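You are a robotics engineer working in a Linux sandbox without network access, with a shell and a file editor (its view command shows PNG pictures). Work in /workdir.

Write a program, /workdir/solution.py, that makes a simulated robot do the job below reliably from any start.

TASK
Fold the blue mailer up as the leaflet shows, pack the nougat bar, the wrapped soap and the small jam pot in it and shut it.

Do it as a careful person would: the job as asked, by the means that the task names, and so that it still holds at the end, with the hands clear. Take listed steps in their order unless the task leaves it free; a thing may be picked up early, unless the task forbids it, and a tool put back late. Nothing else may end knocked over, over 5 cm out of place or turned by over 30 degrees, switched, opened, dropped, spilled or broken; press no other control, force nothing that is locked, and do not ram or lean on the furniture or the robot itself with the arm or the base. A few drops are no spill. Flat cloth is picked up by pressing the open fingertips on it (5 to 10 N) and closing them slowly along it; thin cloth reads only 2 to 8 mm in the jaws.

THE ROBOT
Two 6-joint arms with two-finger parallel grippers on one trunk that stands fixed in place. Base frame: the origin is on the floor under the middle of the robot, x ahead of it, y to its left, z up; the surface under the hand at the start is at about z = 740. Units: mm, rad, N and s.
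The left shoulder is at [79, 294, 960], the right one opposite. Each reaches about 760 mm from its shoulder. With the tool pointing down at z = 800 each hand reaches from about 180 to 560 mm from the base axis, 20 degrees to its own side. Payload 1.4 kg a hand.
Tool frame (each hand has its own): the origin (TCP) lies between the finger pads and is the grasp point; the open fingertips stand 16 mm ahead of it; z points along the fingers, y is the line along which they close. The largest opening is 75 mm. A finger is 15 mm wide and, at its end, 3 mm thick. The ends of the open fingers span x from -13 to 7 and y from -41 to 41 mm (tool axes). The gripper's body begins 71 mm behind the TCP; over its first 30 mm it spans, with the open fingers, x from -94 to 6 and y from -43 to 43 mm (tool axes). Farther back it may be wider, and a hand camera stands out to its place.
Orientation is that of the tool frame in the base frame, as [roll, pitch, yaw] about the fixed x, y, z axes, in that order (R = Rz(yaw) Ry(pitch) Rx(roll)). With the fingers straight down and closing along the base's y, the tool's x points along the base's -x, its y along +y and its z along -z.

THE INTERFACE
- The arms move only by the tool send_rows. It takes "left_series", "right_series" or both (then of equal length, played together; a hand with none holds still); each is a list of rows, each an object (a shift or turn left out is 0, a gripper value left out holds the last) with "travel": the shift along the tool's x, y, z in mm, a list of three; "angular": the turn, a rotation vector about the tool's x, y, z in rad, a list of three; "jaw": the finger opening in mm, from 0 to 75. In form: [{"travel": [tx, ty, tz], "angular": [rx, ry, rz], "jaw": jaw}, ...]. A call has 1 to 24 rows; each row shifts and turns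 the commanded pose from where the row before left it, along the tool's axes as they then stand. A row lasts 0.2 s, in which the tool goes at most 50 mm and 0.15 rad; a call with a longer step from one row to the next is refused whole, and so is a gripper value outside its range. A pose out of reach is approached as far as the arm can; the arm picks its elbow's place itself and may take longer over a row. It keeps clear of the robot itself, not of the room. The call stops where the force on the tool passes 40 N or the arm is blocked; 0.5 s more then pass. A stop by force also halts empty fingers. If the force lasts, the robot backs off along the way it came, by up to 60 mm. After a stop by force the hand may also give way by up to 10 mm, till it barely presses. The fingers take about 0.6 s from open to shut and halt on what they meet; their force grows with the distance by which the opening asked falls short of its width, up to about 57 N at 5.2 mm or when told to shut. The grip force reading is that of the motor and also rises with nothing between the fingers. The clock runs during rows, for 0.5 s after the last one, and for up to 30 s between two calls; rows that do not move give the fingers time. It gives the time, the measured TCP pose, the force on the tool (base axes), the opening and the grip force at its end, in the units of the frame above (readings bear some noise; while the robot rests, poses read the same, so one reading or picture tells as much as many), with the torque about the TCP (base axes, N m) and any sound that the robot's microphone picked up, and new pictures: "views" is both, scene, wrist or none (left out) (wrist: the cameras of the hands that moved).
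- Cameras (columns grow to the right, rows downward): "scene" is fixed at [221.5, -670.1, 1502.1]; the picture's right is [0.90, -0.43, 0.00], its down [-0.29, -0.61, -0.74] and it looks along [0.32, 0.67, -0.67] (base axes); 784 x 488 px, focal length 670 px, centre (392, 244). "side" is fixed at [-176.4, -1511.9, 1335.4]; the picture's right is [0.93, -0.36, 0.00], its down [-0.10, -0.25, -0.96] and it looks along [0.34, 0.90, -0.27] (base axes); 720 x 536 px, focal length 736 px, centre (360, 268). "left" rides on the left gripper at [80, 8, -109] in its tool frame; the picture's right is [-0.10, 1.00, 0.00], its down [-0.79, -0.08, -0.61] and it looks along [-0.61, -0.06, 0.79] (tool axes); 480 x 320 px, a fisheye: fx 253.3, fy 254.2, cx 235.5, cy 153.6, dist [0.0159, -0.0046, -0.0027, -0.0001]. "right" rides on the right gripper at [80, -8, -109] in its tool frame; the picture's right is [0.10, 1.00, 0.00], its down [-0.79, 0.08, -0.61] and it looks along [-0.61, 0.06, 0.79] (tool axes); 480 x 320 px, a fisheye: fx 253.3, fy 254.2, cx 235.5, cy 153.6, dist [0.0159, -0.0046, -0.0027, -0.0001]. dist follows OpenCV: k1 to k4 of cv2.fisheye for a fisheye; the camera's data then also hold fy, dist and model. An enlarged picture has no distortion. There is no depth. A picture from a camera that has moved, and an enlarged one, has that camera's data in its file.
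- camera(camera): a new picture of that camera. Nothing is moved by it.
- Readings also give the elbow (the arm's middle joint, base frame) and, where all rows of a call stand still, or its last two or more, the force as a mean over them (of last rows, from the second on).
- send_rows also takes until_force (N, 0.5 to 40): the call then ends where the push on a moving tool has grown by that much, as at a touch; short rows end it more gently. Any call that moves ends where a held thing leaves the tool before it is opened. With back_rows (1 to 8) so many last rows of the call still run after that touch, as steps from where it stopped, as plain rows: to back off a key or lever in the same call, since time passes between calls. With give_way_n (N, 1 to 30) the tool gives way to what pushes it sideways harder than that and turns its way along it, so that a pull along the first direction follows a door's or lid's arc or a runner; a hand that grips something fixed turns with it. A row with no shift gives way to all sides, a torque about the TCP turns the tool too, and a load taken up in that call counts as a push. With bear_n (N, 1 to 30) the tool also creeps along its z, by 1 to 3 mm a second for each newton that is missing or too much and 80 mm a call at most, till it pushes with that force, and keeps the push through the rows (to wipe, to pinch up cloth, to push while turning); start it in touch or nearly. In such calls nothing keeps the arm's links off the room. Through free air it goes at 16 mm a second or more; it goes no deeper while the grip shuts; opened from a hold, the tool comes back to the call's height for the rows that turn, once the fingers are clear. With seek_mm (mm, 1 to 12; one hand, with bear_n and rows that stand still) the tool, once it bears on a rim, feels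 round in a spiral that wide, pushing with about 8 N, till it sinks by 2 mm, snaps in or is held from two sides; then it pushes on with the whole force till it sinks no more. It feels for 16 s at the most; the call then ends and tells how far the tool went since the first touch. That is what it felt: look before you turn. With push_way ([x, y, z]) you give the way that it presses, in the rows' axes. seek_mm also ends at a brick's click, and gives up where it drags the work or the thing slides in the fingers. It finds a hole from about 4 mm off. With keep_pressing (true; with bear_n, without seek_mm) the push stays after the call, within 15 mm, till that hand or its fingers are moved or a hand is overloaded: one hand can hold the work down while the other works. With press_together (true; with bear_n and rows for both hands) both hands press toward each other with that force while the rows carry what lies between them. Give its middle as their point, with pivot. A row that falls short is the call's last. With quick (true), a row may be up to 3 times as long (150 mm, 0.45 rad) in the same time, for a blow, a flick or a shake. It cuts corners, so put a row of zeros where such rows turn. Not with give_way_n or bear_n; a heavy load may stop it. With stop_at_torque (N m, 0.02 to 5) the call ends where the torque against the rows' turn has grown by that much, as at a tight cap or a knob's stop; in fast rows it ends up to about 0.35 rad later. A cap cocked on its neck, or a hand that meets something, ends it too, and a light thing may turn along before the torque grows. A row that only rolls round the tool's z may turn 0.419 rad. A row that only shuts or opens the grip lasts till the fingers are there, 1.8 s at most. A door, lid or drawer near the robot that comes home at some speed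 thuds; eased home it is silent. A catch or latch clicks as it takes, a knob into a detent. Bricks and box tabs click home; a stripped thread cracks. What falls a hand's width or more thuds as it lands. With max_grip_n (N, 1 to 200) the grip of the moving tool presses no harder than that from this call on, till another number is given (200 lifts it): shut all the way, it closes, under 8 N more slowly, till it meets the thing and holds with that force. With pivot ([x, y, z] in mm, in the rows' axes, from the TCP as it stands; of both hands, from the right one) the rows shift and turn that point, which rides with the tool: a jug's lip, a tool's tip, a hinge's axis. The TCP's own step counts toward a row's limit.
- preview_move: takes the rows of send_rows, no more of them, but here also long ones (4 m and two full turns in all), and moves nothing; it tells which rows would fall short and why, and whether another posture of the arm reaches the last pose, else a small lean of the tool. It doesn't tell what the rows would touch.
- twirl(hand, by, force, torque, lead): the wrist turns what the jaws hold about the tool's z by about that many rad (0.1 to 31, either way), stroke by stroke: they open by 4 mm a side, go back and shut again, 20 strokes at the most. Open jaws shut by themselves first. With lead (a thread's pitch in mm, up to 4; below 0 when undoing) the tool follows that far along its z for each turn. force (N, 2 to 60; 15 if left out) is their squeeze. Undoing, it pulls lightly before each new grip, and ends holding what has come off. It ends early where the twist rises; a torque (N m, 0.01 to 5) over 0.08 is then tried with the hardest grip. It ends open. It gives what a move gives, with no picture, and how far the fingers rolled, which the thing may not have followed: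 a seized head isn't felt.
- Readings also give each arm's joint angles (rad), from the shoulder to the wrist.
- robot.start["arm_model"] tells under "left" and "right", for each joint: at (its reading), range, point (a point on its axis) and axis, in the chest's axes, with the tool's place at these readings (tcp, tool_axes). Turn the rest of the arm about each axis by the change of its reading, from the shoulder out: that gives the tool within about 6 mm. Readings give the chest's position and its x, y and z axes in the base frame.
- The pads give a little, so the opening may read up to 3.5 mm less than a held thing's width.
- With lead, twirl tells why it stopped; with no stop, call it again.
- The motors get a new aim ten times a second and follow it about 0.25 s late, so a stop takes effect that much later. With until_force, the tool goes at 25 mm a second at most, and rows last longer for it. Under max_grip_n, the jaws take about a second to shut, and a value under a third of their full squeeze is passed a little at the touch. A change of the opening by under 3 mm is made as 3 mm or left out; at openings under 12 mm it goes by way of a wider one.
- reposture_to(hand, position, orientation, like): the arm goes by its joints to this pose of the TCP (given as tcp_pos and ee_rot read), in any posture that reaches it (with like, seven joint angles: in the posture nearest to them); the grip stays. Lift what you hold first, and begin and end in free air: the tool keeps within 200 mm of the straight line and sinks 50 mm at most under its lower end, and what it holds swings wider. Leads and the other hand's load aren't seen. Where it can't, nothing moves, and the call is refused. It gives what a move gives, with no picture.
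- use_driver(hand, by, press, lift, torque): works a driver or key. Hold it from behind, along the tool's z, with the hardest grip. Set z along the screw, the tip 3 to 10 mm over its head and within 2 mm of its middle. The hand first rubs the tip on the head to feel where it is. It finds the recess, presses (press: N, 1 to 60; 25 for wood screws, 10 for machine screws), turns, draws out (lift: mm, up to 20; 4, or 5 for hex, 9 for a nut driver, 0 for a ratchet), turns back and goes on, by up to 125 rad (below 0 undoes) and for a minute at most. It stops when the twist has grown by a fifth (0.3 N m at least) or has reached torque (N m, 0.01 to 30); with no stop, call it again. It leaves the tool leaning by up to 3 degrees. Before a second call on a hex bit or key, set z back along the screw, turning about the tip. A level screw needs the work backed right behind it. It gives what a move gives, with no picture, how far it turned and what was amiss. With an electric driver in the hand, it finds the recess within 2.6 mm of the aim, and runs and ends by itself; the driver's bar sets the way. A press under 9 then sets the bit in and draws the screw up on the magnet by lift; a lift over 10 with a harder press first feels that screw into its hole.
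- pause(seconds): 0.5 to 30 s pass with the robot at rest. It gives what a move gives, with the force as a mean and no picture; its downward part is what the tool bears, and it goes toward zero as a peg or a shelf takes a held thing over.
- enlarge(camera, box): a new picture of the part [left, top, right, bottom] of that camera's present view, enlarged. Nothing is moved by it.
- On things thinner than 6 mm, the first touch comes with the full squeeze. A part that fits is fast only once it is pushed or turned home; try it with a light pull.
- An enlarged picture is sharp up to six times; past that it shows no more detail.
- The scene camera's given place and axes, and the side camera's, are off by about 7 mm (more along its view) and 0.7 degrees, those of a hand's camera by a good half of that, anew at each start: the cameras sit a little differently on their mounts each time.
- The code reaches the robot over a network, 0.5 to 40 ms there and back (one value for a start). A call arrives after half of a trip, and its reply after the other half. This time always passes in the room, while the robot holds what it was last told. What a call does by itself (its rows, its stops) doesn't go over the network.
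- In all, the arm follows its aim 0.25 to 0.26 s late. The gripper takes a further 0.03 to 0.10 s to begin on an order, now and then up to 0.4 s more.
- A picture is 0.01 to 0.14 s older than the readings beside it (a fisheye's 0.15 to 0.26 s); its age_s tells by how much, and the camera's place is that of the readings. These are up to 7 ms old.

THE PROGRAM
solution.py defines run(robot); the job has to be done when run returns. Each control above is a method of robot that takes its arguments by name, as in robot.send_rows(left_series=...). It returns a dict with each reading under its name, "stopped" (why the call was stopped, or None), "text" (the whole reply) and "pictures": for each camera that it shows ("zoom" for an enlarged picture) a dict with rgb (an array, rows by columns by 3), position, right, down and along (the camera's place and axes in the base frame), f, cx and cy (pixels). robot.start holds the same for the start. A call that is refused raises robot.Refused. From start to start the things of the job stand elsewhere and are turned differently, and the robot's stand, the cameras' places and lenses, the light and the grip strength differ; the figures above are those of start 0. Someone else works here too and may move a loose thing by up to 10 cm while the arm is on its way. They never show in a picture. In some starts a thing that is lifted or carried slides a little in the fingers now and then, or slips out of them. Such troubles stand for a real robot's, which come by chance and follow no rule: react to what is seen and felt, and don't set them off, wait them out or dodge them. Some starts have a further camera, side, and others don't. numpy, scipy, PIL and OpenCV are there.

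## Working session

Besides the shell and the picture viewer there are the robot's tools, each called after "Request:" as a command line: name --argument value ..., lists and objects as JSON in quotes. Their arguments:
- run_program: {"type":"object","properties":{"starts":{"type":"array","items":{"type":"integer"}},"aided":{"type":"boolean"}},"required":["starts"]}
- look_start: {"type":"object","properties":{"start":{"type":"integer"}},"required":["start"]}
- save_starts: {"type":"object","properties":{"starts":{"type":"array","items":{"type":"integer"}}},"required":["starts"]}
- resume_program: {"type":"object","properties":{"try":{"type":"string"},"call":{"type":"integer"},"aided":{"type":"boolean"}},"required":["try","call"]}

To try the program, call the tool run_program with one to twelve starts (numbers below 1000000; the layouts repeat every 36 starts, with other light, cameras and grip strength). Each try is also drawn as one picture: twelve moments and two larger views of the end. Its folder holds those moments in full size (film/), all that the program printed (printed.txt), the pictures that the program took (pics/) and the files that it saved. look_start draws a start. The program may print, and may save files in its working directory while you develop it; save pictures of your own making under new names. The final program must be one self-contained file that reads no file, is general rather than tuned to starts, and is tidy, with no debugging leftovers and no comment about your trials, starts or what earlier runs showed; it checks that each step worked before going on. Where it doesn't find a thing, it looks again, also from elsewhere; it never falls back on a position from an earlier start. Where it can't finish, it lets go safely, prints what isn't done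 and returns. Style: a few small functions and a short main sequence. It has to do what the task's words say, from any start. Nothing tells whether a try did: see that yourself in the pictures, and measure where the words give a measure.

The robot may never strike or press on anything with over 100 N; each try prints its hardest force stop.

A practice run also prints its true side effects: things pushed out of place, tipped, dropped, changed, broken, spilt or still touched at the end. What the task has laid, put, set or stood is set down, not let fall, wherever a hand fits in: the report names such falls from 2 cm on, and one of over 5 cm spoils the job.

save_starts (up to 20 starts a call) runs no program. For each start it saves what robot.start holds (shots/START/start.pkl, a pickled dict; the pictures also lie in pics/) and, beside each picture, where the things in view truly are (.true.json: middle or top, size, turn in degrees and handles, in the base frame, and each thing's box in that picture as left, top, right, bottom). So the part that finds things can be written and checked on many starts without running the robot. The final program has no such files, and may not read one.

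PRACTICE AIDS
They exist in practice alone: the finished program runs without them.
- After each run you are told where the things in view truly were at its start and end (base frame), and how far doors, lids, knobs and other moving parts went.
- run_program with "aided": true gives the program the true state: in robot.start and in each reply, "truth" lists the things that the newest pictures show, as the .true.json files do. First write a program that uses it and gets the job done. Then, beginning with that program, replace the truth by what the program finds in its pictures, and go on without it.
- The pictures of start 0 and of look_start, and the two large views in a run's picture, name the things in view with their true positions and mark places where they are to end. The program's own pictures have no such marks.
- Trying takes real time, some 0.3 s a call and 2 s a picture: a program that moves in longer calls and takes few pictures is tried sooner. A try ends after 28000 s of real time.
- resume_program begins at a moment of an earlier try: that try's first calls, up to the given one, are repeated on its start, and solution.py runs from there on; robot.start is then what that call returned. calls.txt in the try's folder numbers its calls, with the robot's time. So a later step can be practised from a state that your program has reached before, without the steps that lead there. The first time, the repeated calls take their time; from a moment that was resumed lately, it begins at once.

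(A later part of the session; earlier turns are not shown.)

```bash
cd /workdir; wc -l src/*.py; ls
```

```text
  178 src/a_geom.py
  191 src/b_vision.py
  327 src/c_robot.py
  434 src/d_fold.py
  198 src/e_pack.py
  101 src/f_close.py
   26 src/g_main.py
 1455 total
dev
old
pics
runs
shots
solution.py
src
start0
tmp
```

```bash
cd /workdir; cat src/a_*.py src/b_*.py
```

```text
"""Folds the blue mailer, packs the nougat bar, the soap and the jam pot in it and shuts it.

Lengths are in mm, angles in degrees (joints in rad) and poses are 4 x 4 matrices. The mailer's frame
has its origin in the middle of the base panel, U toward the lid, V to the left and Z up.
"""
import re
from collections import namedtuple
from contextlib import suppress
from itertools import product

import cv2
import numpy as np
from numpy.linalg import norm
from scipy.spatial.transform import Rotation

LEFT, RIGHT = 'left', 'right'
SIDE = {LEFT: 1, RIGHT: -1}
OTHER = {LEFT: RIGHT, RIGHT: LEFT}
U, V, Z = np.eye(3)
TABLE = 740.
CARD = 2.5


class Stuck(Exception):
    """A step of the job could not be done."""


# ---------------------------------------------------------------- poses

def vec(*values):
    return np.array(values, float)


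def sin(angle):
    return np.sin(np.radians(angle))


def cos(angle):
    return np.cos(np.radians(angle))


def heading(way):
    return np.degrees(np.arctan2(way[1], way[0]))


def rot(axis, angle):
    return cv2.Rodrigues(axis * np.radians(angle))[0]


def rotvec(turn):
    return Rotation.from_matrix(turn[:3, :3]).as_rotvec()


def pose(turn=np.eye(3), place=(0, 0, 0)):
    result = np.eye(4)
    result[:3, :3], result[:3, 3] = turn, place
    return result


def shift(x=0, y=0, z=0):
    return pose(place=(x, y, z))


def inv(frame):
    return pose(frame[:3, :3].T, -frame[:3, :3].T @ frame[:3, 3])


def apply(frame, points):
    return np.asarray(points, float) @ frame[:3, :3].T + frame[:3, 3]


def about(point, axis, angle):
    turn = rot(axis, angle)
    return pose(turn, point - turn @ point)


def twist(frame):
    """A small pose as six numbers: the turn as mm of arc at 200 mm, and the shift."""
    return np.r_[200 * rotvec(frame), frame[:3, 3]]


def untwist(x):
    return pose(cv2.Rodrigues(x[:3] / 200)[0], x[3:6])


def blend(a, b, part):
    step = twist(inv(a) @ b)
    return a @ untwist(step * part)


def steps_between(a, b, step, turn):
    x = twist(inv(a) @ b)
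    return max(1, int(np.ceil(max(norm(x[3:]) / step, np.degrees(norm(x[:3]) / 200) / turn))))


def on_table(x, y, yaw):
    return pose(rot(Z, yaw), (x, y, TABLE + CARD / 2))


def least_squares(residual, x, rounds):
    """Gauss-Newton; gives the solution and its information matrix."""
    for _ in range(rounds):
        r = residual(x)
        jac = np.stack([(residual(x + .01 * d) - r) / .01 for d in np.eye(len(x))], 1)
        x = x - np.linalg.lstsq(jac, r, rcond=None)[0]
    return x, jac.T @ jac


# ---------------------------------------------------------------- the mailer's shape

def mailer_panels():
    """name: (parent, a point of the crease, the crease's axis, outline), all as in the flat blank."""
    panels = {
        'base': (None, None, None, [(-56.5, -93.3), (56.5, -93.3), (56.5, 93.3), (-56.5, 93.3)]),
        'front': ('base', -56.5 * U, V, [(-56.5, -91), (-56.5, 91), (-117.7, 91), (-117.7, 10), (-111, 8),
                                         (-107.5, 0), (-111, -8), (-117.7, -10), (-117.7, -91)]),
        'back': ('base', 56.5 * U, -V, [(56.5, -91), (117.7, -91), (117.7, 91), (56.5, 91)]),
        'lid': ('back', 117.7 * U, -V, [(117.7, -82), (227.5, -82), (227.5, 82), (117.7, 82)]),
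        'tuck': ('lid', 227.5 * U, -V, [(227.5, -78), (262, -78), (270, -76), (277, -71), (281, -64), (282.5, -57),
                                        (282.5, 57), (281, 64), (277, 71), (270, 76), (262, 78), (227.5, 78)])}
    ear = [(60.3, 89.9), (115.3, 89.9), (113.5, 118), (100, 143.3), (64, 143.3), (60.3, 139.5)]
    for hand, s in SIDE.items():
        for name, parent, crease, outline in (
                ('front ear', 'front', 89.9, [(-u, v) for u, v in ear]),
                ('back ear', 'back', 89.9, ear),
                ('outer', 'base', 93.3, [(-56.5, 93.3), (56.5, 93.3), (58, 98), (58, 154.3), (-58, 154.3), (-58, 98)]),
                ('top', hand + ' outer', 154.3, [(-54, 154.3), (54, 154.3), (54, 161.1), (-54, 161.1)]),
                ('inner', hand + ' top', 161.1, [(-54, 161.1), (54, 161.1), (51, 221.3), (-51, 221.3)]),
                ('wing', 'lid', 82, [(121, 82), (221, 82), (202.5, 135), (167, 135), (147, 122.5), (132, 108.5),
                                     (124, 96)])):
            panels[f'{hand} {name}'] = (parent, s * crease * V, s * U, [(u, s * v) for u, v in outline])
    return panels


PANELS = mailer_panels()


def panel_frames(folds):
    """Where each panel of the flat blank gets to when the creases are folded by these angles."""
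    frames = {'base': np.eye(4)}
    for name, (parent, point, axis, _) in PANELS.items():
        if parent:
            frames[name] = frames[parent] @ about(point, axis, folds[name]) if name in folds else frames[parent]
    return frames


def panel(name, **folds):
    return panel_frames(folds)[name]


def inside(outline, points):
    a = np.asarray(outline, float)
    b = np.roll(a, -1, 0)
    x, y = points[:, :1], points[:, 1:2]
    crossing = a[:, 0] + (b[:, 0] - a[:, 0]) * (y - a[:, 1]) / (b[:, 1] - a[:, 1] + 1e-12)
    return (((a[:, 1] > y) != (b[:, 1] > y)) & (x < crossing)).sum(1) % 2 == 1


def edge_points():
    """Points along all outlines: their panel, place, outward way and whether the card is cut there."""
    owner, places, ways = [], [], []
    for index, (*_, outline) in enumerate(PANELS.values()):
        corners = np.c_[outline, np.zeros(len(outline))]
        for a, b in zip(corners, np.roll(corners, -1, 0)):
            count = int(norm(b - a) // 5)
            out = np.cross(b - a, Z) / norm(b - a)
            out = -out if inside(outline, ((a + b) / 2 + .3 * out)[None])[0] else out
            owner += [index] * count
            places += [a + (b - a) * (k + .5) / count for k in range(count)]
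            ways += [out] * count
    places, ways = np.array(places), np.array(ways)
    joined = np.any([inside(outline, places + .8 * ways) for *_, outline in PANELS.values()], 0)
    return np.array(owner), places, ways, ~joined


EDGE_PANEL, EDGE_PLACE, EDGE_OUT, EDGE_CUT = edge_points()


# ---------------------------------------------------------------- seeing the mailer

def camera_pose(picture):
    return pose(np.stack([picture['right'], picture['down'], picture['along']], 1), picture['position'])


def project(picture, camera, points):
    x, y, z = np.moveaxis(apply(inv(camera), points), -1, 0)
    if picture.get('model') == 'fisheye':
        r = np.maximum(np.hypot(x, y), 1e-9)
        t = np.arctan2(r, z)
        scale = t * np.polyval([*picture['dist'][::-1], 1], t * t) / r
    else:
        scale = 1 / np.maximum(z, 1e-3)
    return np.stack([picture['cx'] + picture['f'] * x * scale,
                     picture['cy'] + picture.get('fy', picture['f']) * y * scale], -1)


def smooth(picture, sigma=.6):
    return cv2.GaussianBlur(picture['rgb'].astype('f4'), (0, 0), sigma)


def sample(image, pixels):
    pixels = np.asarray(pixels, 'f4') - .5
    return cv2.remap(image, pixels[..., 0], pixels[..., 1], cv2.INTER_LINEAR, borderMode=cv2.BORDER_REPLICATE)


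def in_picture(image, pixels):
    return np.all((pixels > 2) & (pixels < vec(*image.shape[1::-1]) - 2), -1)


def blueness(colours):
    return (colours[..., 2] - colours[..., 0]) / (colours.sum(-1) + 30)


def plan_view(picture, camera, corner, shape, cell, height):
    """The picture laid on a level grid (rows along y, columns along x), and where it covers the grid."""
    x, y = np.meshgrid(corner[0] + cell * np.arange(shape[1]), corner[1] + cell * np.arange(shape[0]))
    points = np.stack([x, y, np.full(shape, TABLE + height)], -1)
    pixels = project(picture, camera, points)
    rays = points - camera[:3, 3]
    seen = (rays @ camera[:3, 2] > .3 * norm(rays, axis=-1)) & in_picture(picture['rgb'], pixels)
    return sample(smooth(picture), pixels), seen


def find_blank(views, yaws):
    """The rough pose of the flat blank, by matching its silhouette with the blue in the pictures."""
    corner, cell = vec(-150, -850), 5
    evidence = np.zeros((300, 240), 'f4')
    for picture, camera in views:
        colours, seen = plan_view(picture, camera, corner, evidence.shape, cell, CARD)
        evidence += seen * ((blueness(colours) > .1) * 1. - (blueness(colours) < -.08))
    matches = []
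    for yaw in yaws:
        shape = np.zeros((133, 133), 'u1')
        for *_, outline in PANELS.values():
            cv2.fillPoly(shape, [np.int32((outline @ rot(Z, yaw)[:2, :2].T / cell + 66) * 16)], 1, shift=4)
        template = np.float32(2. * shape - cv2.dilate(shape, np.ones((9, 9), 'u1')))
        _, score, _, place = cv2.minMaxLoc(cv2.matchTemplate(evidence, template, cv2.TM_CCORR))
        matches.append((score / shape.sum(), *(corner + cell * (vec(*place) + 66)), yaw))
    score, *best = max(matches)
    return on_table(*best) if score > .15 else None


def follow_mailer(picture, camera, box, folds):
    """The level pose near box at which the mailer's silhouette covers the most blue and the least wood."""
    blue = blueness(smooth(picture)[2::4, 2::4])
    evidence, rim = (blue > .1) * 1. - (blue < -.08), on_panels(folds, EDGE_PANEL, EDGE_PLACE)

    def score(box):
        shape, pixels = np.zeros(evidence.shape, 'u1'), np.int32(project(picture, camera, apply(box, rim)) * 4)
        for index in range(len(PANELS)):
            cv2.fillPoly(shape, [pixels[EDGE_PANEL == index]], 1, shift=4)
        return evidence[shape > 0].sum()

    for step in 40, 40, 30, 20, 20, 15, 10, 10, 7, 5, 3:
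        box = max((box @ pose(rot(Z, turn * step / 3), (u * step, v * step, 0))
                   for u in (0, -1, 1) for v in (0, -1, 1) for turn in (0, -1, 1)), key=score)
    return box


def first_hit(frames, eye, points):
    """For the ray from the eye to each point, the part of that way at which it first meets a panel."""
    nearest = np.full(len(points), np.inf)
    for name, frame in frames.items():
        start = apply(inv(frame), eye)
        way = apply(inv(frame), points) - start
        part = -start[2] / (way[:, 2] + 1e-9)
        hit = (part > 0) & inside(PANELS[name][3], start + way * part[:, None])
        nearest = np.where(hit, np.minimum(nearest, part), nearest)
    return nearest


def on_panels(folds, owner, points):
    frames = np.array(list(panel_frames(folds).values()))[owner]
    return np.einsum('nij,nj->ni', frames[:, :3, :3], points) + frames[:, :3, 3]


def visible_edges(picture, view, folds):
    """The edge points at which a blue face is seen to end on its brown cut or on the background."""
    frames, eye = panel_frames(folds), view[:3, 3]
    ray = np.array([apply(inv(frame), eye) for frame in frames.values()])[EDGE_PANEL] - EDGE_PLACE
    distance = norm(ray, axis=1)
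    points = EDGE_PLACE + np.sign(ray[:, 2:]) * Z * CARD / 2
    places = on_panels(folds, EDGE_PANEL, points)
    cut_pixels = CARD * (ray * EDGE_OUT).sum(1) / distance ** 2 * picture['f']
    alone = np.isinf(first_hit(frames, eye, on_panels(folds, EDGE_PANEL, points + 5 * EDGE_OUT)))
    return points, ((abs(ray[:, 2]) > .15 * distance) & (first_hit(frames, eye, places) > 1 - 1 / distance)
                    & (alone | EDGE_CUT & (cut_pixels > 1.3)) & ((places - eye) @ view[:3, 2] > .4 * distance)
                    & in_picture(picture['rgb'], project(picture, view, places)))


def find_edges(image, pixels, outward, reach):
    """Along each outward line, the nearest clear change from blue to a warm colour."""
    offsets = np.arange(-reach - 2.5, reach + 2.51, .5)
    lines = pixels[:, None] + outward[:, None] * offsets[:, None]
    colours = sample(image, lines)
    blue, valid = blueness(colours), in_picture(image, lines)
    beyond = np.minimum(blue[:, 7:-3], blue[:, 10:])
    clear = (blue[:, :-10] > .07) & (beyond < np.minimum(.02, blue[:, :-10] - .12)) & valid[:, :-10] & valid[:, 10:]
    score = clear * np.minimum(blue[:, 3:-7] - blue[:, 7:-3], 1) * (1 - .6 * abs(offsets[5:-5]) / reach)
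    best = score.argmax(1)
    level = np.take_along_axis(colours[..., 2] - colours[..., 0], best[:, None] + np.arange(11), 1)
    level = np.minimum.accumulate(level, 1)
    share = (level - level[:, -1:]) / (level[:, :1] - level[:, -1:] + 1e-6)
    return pixels + outward * (offsets[best] + .5 * (share.sum(1) - .5))[:, None], score.max(1) > .03


def fit_mailer(picture, view, folds, spread, loose, reaches=(18, 12, 8, 5, 3, 3)):
    """Refines the camera's pose in the mailer's frame and the loose folds, by the edges in one picture.

    spread says how far the mailer's pose may be off (as a twist), loose the same for each fold.
    Gives the number of edge points that agree, the view, the folds and the view's information matrix.
    """
    image, names, x = smooth(picture), list(loose), np.zeros(6 + len(loose))

    def state(x):
        return view @ untwist(x), {**folds, **{n: folds.get(n, 0) + d for n, d in zip(names, x[6:])}}

    def pixels(x, owner, points):
        camera, angles = state(x)
        return project(picture, camera, on_panels(angles, owner, points))

    for reach in reaches:
        points, seen = visible_edges(picture, *state(x))
        owner, points, out = EDGE_PANEL[seen], points[seen], EDGE_OUT[seen]
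        if len(points) < 25:
            return 0, view, folds, None
        here = pixels(x, owner, points)
        normal = (pixels(x, owner, points + np.cross(out, Z)) - here)[:, ::-1] * (1, -1)
        normal *= np.sign(((pixels(x, owner, points + out) - here) * normal).sum(1))[:, None]
        normal /= norm(normal, axis=1)[:, None] + 1e-9
        targets, found = find_edges(image, here, normal, reach)

        def error(x):
            return ((pixels(x, owner, points) - targets) * normal).sum(1)[found]

        def prior(x):
            return np.r_[twist(view @ inv(state(x)[0])) / spread, x[6:] / vec(*loose.values())]

        for _ in range(3):
            weight = 1 / np.hypot(1, error(x) / max(.6, reach / 5)) ** 1.5
            x, information = least_squares(lambda x: np.r_[weight * error(x), 2 * prior(x)], x, 1)
    return (abs(error(x)) < 1).sum(), *state(x), information[:6, :6]


def find_tips(picture, camera, opening):
    """How far the fingertips, seen against the blue card, lie from their nominal places (tool axes)."""
    blue, found = blueness(smooth(picture, 1)), []
    tips = np.array([(5, s * (opening / 2 + 1.5), 13.6) for s in (-1, 1)])
    for column, row in project(picture, camera, tips).astype(int):
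        left, top = max(0, column - 55), max(0, row - 55)
        window = blue[top:row + 75, left:column + 55]
        dull = window < .55 * np.median(window[:12])
        if not dull.any():
            return None
        brown = cv2.dilate(np.uint8(window < np.median(window[dull]) - .13), np.ones((5, 5), 'u1'))
        grey = np.uint8(dull & (brown == 0))
        labels = cv2.connectedComponents(cv2.morphologyEx(grey, cv2.MORPH_OPEN, np.ones((3, 3), 'u1')))[1]
        if not labels[-1].any():
            return None
        rows, columns = np.nonzero(labels == np.bincount(labels[-1])[1:].argmax() + 1)
        found.append((left + columns[rows < rows.min() + 5].mean() + .5, top + rows.min()))

    def error(x):
        return (project(picture, camera, tips + x) - found).ravel()

    offset = least_squares(error, np.zeros(3), 3)[0]
    return offset if abs(error(offset)).max() < 4.5 and norm(offset) < 22 else None
```

```bash
cd /workdir; cat src/c_*.py
```

```text
# ---------------------------------------------------------------- the arms

TIP = vec(-1.5, 0, 16)
SAG = np.radians([0, .06, 0, .46, .3, 0])
GIVE = SAG + 1 / vec(200, 280, 240, 20, 14, 10)
FLAW_SPREAD = np.r_[200 * np.radians([.5, .7, .7, 3, 2, 4]), [1] * 3, [6] * 3, [1.4] * 3, [10] * 3]
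SIX = [0, 1, 3, 4, 5, 6]
STRAIGHT_ELBOW = .42


class Blocked(Stuck):
    """A move was stopped by force."""


def read_pose(reply, hand):
    return pose(Rotation.from_euler('xyz', reply[hand + '_ee_rot']).as_matrix(), reply[hand + '_tcp_pos'])


def read_joints(reply, hand):
    return np.array(reply[hand + '_joint angles'])[SIX]


def facing(way, camera_side):
    """The tool's axes with the fingers along way and the camera toward camera_side."""
    z = way / norm(way)
    y = np.cross(z, camera_side) / norm(np.cross(z, camera_side))
    return np.stack([np.cross(y, z), y, z], 1)


def leaning(azimuth, lean=0, tilt=0, roll=0):
    """The tool's axes, pointing down and by lean toward azimuth, with the camera behind."""
    return rot(Z, azimuth) @ rot(V, -lean) @ rot(U, tilt) @ rot(Z, roll) @ facing(-Z, -U)


def tool_at(axes, place, point=TIP):
    """The tool's pose that brings its point to the place."""
    return pose(axes, np.asarray(place, float) - axes @ point)


def fingertip(side, opening):
    return TIP + side * opening / 2 * V


def trunk_room(tool):
    """How far the camera, the gripper's sides and the wrist keep from the trunk, whose lower part juts out."""
    x, _, z = apply(tool, [(80, 0, -109), (0, 43, -85), (0, -43, -85), (0, 43, 0), (0, -43, 0), (0, 0, -240)]).T
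    return np.maximum(x - 183, np.minimum(z - 880, x - 125)).min()


class Arm:
    """An arm's kinematics, the flaws of its readings (joints, camera, shoulder) and its present aim."""

    def __init__(self, start, hand):
        model, chest = start['arm_model'][hand], np.array(start['chest position'])
        self.rest, self.limits = np.array(model['at'])[SIX], np.array(model['range'])[SIX]
        self.limits[2, 0] = STRAIGHT_ELBOW
        self.points, self.axes = np.array(model['point'])[SIX] + chest, np.array(model['axis'])[SIX]
        self.axes /= norm(self.axes, axis=1)[:, None]
        self.tool = pose(Rotation.from_matrix(np.array(model['tool_axes']).T).as_matrix(), model['tcp'] + chest)
        self.hand, self.flaws, self.tip_offset = hand, np.zeros(18), np.zeros(3)
        self.mount = inv(read_pose(start, hand)) @ camera_pose(start['pictures'][hand])
        self.goal, self.sent, self.push = read_pose(start, hand), read_pose(start, hand), np.zeros(3)
        self.adrift = False

    def forward(self, joints):
        """The tool's pose, and a point and the way of each joint's axis."""
        frame, points, axes = np.eye(4), [], []
        for point, axis, angle in zip(self.points, self.axes, np.degrees(joints - self.rest)):
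            points.append(apply(frame, point))
            axes.append(frame[:3, :3] @ axis)
            frame = frame @ about(point, axis, angle)
        return frame @ self.tool, np.array(points), np.array(axes)

    def inverse(self, target, joints):
        for _ in range(30):
            tool, points, axes = self.forward(joints)
            error = np.r_[target[:3, 3] - tool[:3, 3], 200 * rotvec(target @ inv(tool))]
            if norm(error) < .05:
                break
            jac = np.vstack([np.cross(axes, tool[:3, 3] - points).T, 200 * axes.T])
            change = np.linalg.solve(jac.T @ jac + 25 * np.eye(6), jac.T @ error)
            joints = np.clip(joints + change * min(1, .5 / (abs(change).max() + 1e-9)), *self.limits.T)
        return joints, norm(error)

    def sagged(self, joints):
        """The joints' angles with the wrist's bending under the hand's weight."""
        tool, points, axes = self.forward(joints)
        moment = .7 * apply(tool, (-44, 0, -100)) + .35 * points[5] + .45 * points[4] - 1.5 * points
        return joints + SAG * (np.cross(moment, -9.81e-3 * Z) * axes).sum(1)

    def true_camera(self, sagged, carried, flaws):
        wrist = self.forward(sagged + flaws[:6] / 200)[0]
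        shoulder = shift(*self.points[0]) @ untwist(flaws[12:]) @ shift(*-self.points[0])
        return shoulder @ wrist @ carried @ untwist(flaws[6:12])

    def true_tool(self, joints, read=None):
        carried = self.mount if read is None else inv(self.forward(joints)[0]) @ read @ self.mount
        return self.true_camera(self.sagged(joints), carried, self.flaws) @ inv(self.mount) @ shift(*self.tip_offset)

    def command(self, goal, push, joints):
        """The pose to ask for so that the tool truly is at the goal and pushes there with that force."""
        asked = goal
        for _ in range(3):
            joints, miss = self.inverse(asked, joints)
            tool, points, axes = self.forward(joints)
            asked = goal @ inv(self.true_tool(joints)) @ tool
        torques = np.cross(axes, apply(tool, TIP) - points) @ push / 1000
        return self.forward(joints + GIVE * torques)[0] @ inv(tool) @ asked, joints, miss

    def bearing(self, place):
        return heading(place[:2] - self.points[0, :2])

    def ease(self, goals, least_elbow=0):
        """How far these poses keep from the joints' ends and from the trunk; below 0 they are out of reach."""
        joints, worst = vec(-np.radians(self.bearing(goals[0][:3, 3])), 1, 1.2, .5, 1.57, 0), 1
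        for goal in goals:
            asked, joints, miss = self.command(goal, np.zeros(3), joints)
            worst = min(worst, trunk_room(asked) / 150, joints[2] - least_elbow,
                        abs(joints[:, None] - self.limits).min() - miss / 50)
        return worst


class Bot:
    """The robot, with what it knows of the mailer: its pose (box) and the angles of its creases (folds)."""

    def __init__(self, robot):
        self.robot, self.reply = robot, robot.start
        self.arms = {hand: Arm(robot.start, hand) for hand in SIDE}
        self.box, self.folds, self.clicks = np.eye(4), {}, 0

    def opening(self, hand):
        return self.reply[hand + '_grip_width']

    def measured(self, hand):
        return self.arms[hand].true_tool(read_joints(self.reply, hand), read_pose(self.reply, hand))

    def aim(self, hand):
        """The hand's present aim in the mailer's frame."""
        return inv(self.box) @ self.arms[hand].goal

    def move(self, hand, *goals, **how):
        """Like go, with the poses in the mailer's frame."""
        self.go(hand, *[self.box @ goal for goal in goals], **how)

    def go(self, hand, *goals, jaw=None, push=(0, 0, 0), step=40, turn=7, **options):
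        """Moves through true poses; jaw is one opening or one for each pose, push a force in the mailer's axes."""
        arm, way = self.arms[hand], []
        goals, push = goals or [arm.goal], self.box[:3, :3] @ push
        jaws = np.broadcast_to(np.array(jaw, float), len(goals))
        for k, goal in enumerate(goals):
            count = max(steps_between(arm.goal, goal, step, turn), 1 + (not way and norm(push - arm.push) > 1))
            for part in np.arange(1, count + 1) / count:
                way.append((blend(arm.goal, goal, part), jaws[k] * part + jaws[max(k - 1, 0)] * (1 - part)))
            arm.goal = goal
        ticks, joints = [], read_joints(self.reply, hand)
        for k, (goal, opening) in enumerate(way):
            force = arm.push + (push - arm.push) * min(1, (k + 1) / min(len(way), 3))
            asked, joints, _ = arm.command(goal, force, joints)
            ticks.append((asked, opening))
        arm.push = push
        self.send(hand, ticks, options)

    def send(self, hand, ticks, options, again=2):
        """Sends commanded poses with their openings, and goes on after a stop that was not by force."""
        arm, other, played, rows = self.arms[hand], self.arms[OTHER[hand]], [], []
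        while ticks and len(rows) < 24:
            target, opening = ticks[0]
            count = steps_between(arm.sent, target, 49, 8.3)
            played.append((blend(arm.sent, target, 1 / count), opening))
            step, arm.sent = inv(arm.sent) @ played[-1][0], played[-1][0]
            rows.append({'travel': step[:3, 3].tolist(), 'angular': rotvec(step).tolist()})
            if not np.isnan(opening):
                rows[-1]['jaw'] = float(np.clip(opening, 0, 75))
            ticks = ticks[count == 1:]
        resting = read_pose(self.reply, other.hand)
        self.reply = self.robot.send_rows(**{hand + '_series': rows}, **options)
        text, stopped = self.reply['text'], self.reply['stopped']
        self.clicks += sum(line.count('click') for line in text.splitlines() if line.startswith('heard'))
        if stopped or 'out of reach' in text:
            arm.sent, arm.adrift = read_pose(self.reply, hand), True
            ticks = played[int(re.findall(r'row (\d+)', stopped or '')[0]) - 1 if 'row' in str(stopped) else -1:] + ticks
            again -= 1
        if stopped:
            held, other.sent, other.adrift = other.sent, resting, True
            if 'left the tool' not in stopped:
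                for each in arm, other:
                    each.goal, each.push = self.measured(each.hand), np.zeros(3)
                raise Blocked(f'the {hand} hand met something')
            self.send(other.hand, [(held, np.nan)], {}, 0)
        if ticks and again >= 0:
            self.send(hand, ticks, options, again)

    def park(self, hand, **how):
        self.go(hand, tool_at(leaning(20 * SIDE[hand], 10), (290, SIDE[hand] * 400, 950)), **how)

    def settle(self, hand):
        """After a stop the commanded pose is known only roughly; in free air this sets it anew."""
        arm = self.arms[hand]
        if arm.adrift and not arm.push.any():
            with suppress(self.robot.Refused):
                self.reply = self.robot.reposture_to(
                    hand=hand, position=arm.sent[:3, 3].tolist(), like=list(self.reply[hand + '_joint angles']),
                    orientation=Rotation.from_matrix(arm.sent[:3, :3]).as_euler('xyz').tolist())
                arm.adrift = False

    def photograph(self, hand):
        """A picture from the hand's camera, with that camera's true pose."""
        self.settle(hand)
        self.reply = self.robot.pause(seconds=.5)
        arm, joints = self.arms[hand], read_joints(self.reply, hand)
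        picture = self.robot.camera(camera=hand)['pictures'][hand]
        carried = inv(arm.forward(joints)[0]) @ camera_pose(picture)
        return picture, arm.true_camera(arm.sagged(joints), carried, arm.flaws)

    def look(self, hand, loose={}, slack=5):
        """Brings the mailer's pose and the loose folds up to date from the hand's camera."""
        picture, camera = self.photograph(hand)
        box, spread = on_table(*self.box[:2, 3], heading(self.box[:, 0])), vec(2, 2, 2 * slack, slack, slack, 1.5)
        starts = [(box, self.folds)] + [(box, {**self.folds, name: self.folds.get(name, 0) + s * loose[name]})
                                        for name in loose for s in (-1, 1) if loose[name] >= 8]
        starts.append((follow_mailer(picture, camera, box, self.folds), self.folds))
        count, view, folds, _ = max((fit_mailer(picture, inv(box) @ camera, folds, spread, loose)
                                     for box, folds in starts), key=lambda fit: fit[0])
        if count >= 35:
            self.box, self.folds = camera @ inv(view), folds
        return count >= 35


# ---------------------------------------------------------------- calibration

def measure_blank(bot, hand, sights):
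    """Fits the flat blank in the hand's picture and adds that sight to the list."""
    picture, camera = bot.photograph(hand)
    arm, joints = bot.arms[hand], read_joints(bot.reply, hand)
    found = find_blank([(picture, camera)], heading(bot.box[:, 0]) + np.arange(-24, 25, 2))
    count, view, _, information = max((fit_mailer(picture, inv(box) @ camera, {}, np.full(6, 100), {})
                                       for box in (bot.box, found) if box is not None), key=lambda fit: fit[0])
    if count >= 60:
        doubt = .4 * np.linalg.inv(information) + np.diag([.6] * 3 + [.7] * 3) ** 2
        carried = inv(arm.forward(joints)[0]) @ camera_pose(picture)
        sights.append((hand, arm.sagged(joints), carried, view, np.linalg.cholesky(np.linalg.inv(doubt)).T))


def solve_flaws(bot, sights):
    """Finds the blank's pose and both arms' flaws from all sights; gives each sight's misfit."""
    def unpack(x):
        return on_table(x[0], x[1], x[2] / 3), {LEFT: x[3:21], RIGHT: x[21:]}

    def residual(x):
        box, flaws = unpack(x)
        misfits = [weight @ twist(inv(box @ view) @ bot.arms[hand].true_camera(sagged, carried, flaws[hand]))
                   for hand, sagged, carried, view, weight in sights]
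        return np.concatenate([x[3:] / np.tile(FLAW_SPREAD, 2)] + misfits)

    x = np.r_[bot.box[:2, 3], 3 * heading(bot.box[:, 0]), bot.arms[LEFT].flaws, bot.arms[RIGHT].flaws]
    x = least_squares(residual, x, 2)[0]
    bot.box, flaws = unpack(x)
    for hand in SIDE:
        bot.arms[hand].flaws = flaws[hand]
    return norm(residual(x)[36:].reshape(-1, 6), axis=1)


def first_in_reach(arm, goals):
    return next((goal for goal in goals if arm.ease([goal]) > .08), None)


def measure_tips(bot, hand):
    """Brings the fingertips so near the blank that they show against it, and finds their true places."""
    arm, offsets = bot.arms[hand], []
    ray = TIP - arm.mount[:3, 3]
    for u, v, height in (0, 30, 50), (14, 18, 42), (-14, 6, 46):
        behind = apply(bot.box, (u, v * SIDE[hand], 0))
        turns = [leaning(arm.bearing(behind), lean) for lean in range(0, 45, 5)]
        goal = first_in_reach(arm, [tool_at(axes, behind + axes @ ray * height / (axes[2] @ ray)) for axes in turns])
        if goal is not None:
            bot.go(hand, goal, jaw=75)
            bot.reply = bot.robot.pause(seconds=.5)
            picture = bot.robot.enlarge(camera=hand, box=[145, 90, 335, 170])['pictures']['zoom']
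            offsets.append(find_tips(picture, inv(read_pose(bot.reply, hand)) @ camera_pose(picture), bot.opening(hand)))
    offsets = [offset for offset in offsets if offset is not None]
    if offsets:
        arm.tip_offset = np.median(offsets, 0)
    return bool(offsets)


def survey_blank(bot, hand, sights):
    """Looks at the blank in several postures; tells whether the sights agree, but for one at the most."""
    arm, known, spare = bot.arms[hand], len(sights), 1
    middle = apply(bot.box, (20, np.clip(150 * SIDE[hand] - bot.box[1, 3], -60, 60), 0))
    for lean, tilt, roll, height in ((10, 0, 0, 170), (10, 20, 70, 120), (35, 0, 60, 130), (40, -15, -10, 90),
                                     (30, 10, -70, 130), (0, -20, -70, 110), (0, 0, 0, 80)):
        turns = [leaning(arm.bearing(middle), lean + extra, tilt, roll) for extra in sorted(range(-30, 50, 5), key=abs)]
        goal = first_in_reach(arm, [pose(axes, middle + height * (Z - axes[:, 2] * (1, 1, 0))) for axes in turns])
        if goal is not None:
            bot.go(hand, goal, jaw=75)
            measure_blank(bot, hand, sights)
            while (misfits := solve_flaws(bot, sights)).max(initial=0) > 8:
                if not spare or len(sights) == known:
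                    return False
                del sights[known + misfits[known:].argmax()]
                spare -= 1
    return sum(sight[0] == hand for sight in sights) >= 5 and measure_tips(bot, hand)


def calibrate(bot):
    """Learns where the hands truly are, with the flat blank as the target; starts anew if that was moved."""
    views = [(picture, camera_pose(picture)) for picture in bot.robot.start['pictures'].values()]
    for _ in range(3):
        found, sights = find_blank(views, range(-90, 91, 3)), []
        if found is not None:
            bot.box = found
            for hand in SIDE:
                measure_blank(bot, hand, sights)
            solve_flaws(bot, sights)
            bot.park(LEFT)
            if survey_blank(bot, RIGHT, sights):
                bot.park(RIGHT)
                if survey_blank(bot, LEFT, sights):
                    bot.park(LEFT)
                    return
        for hand in SIDE:
            bot.arms[hand].flaws = np.zeros(18)
            bot.go(hand, tool_at(leaning(-20 * SIDE[hand]), (320, SIDE[hand] * 170, 950)))
        views = [bot.photograph(hand) for hand in SIDE]
    raise Stuck('the flat mailer was not found')
```

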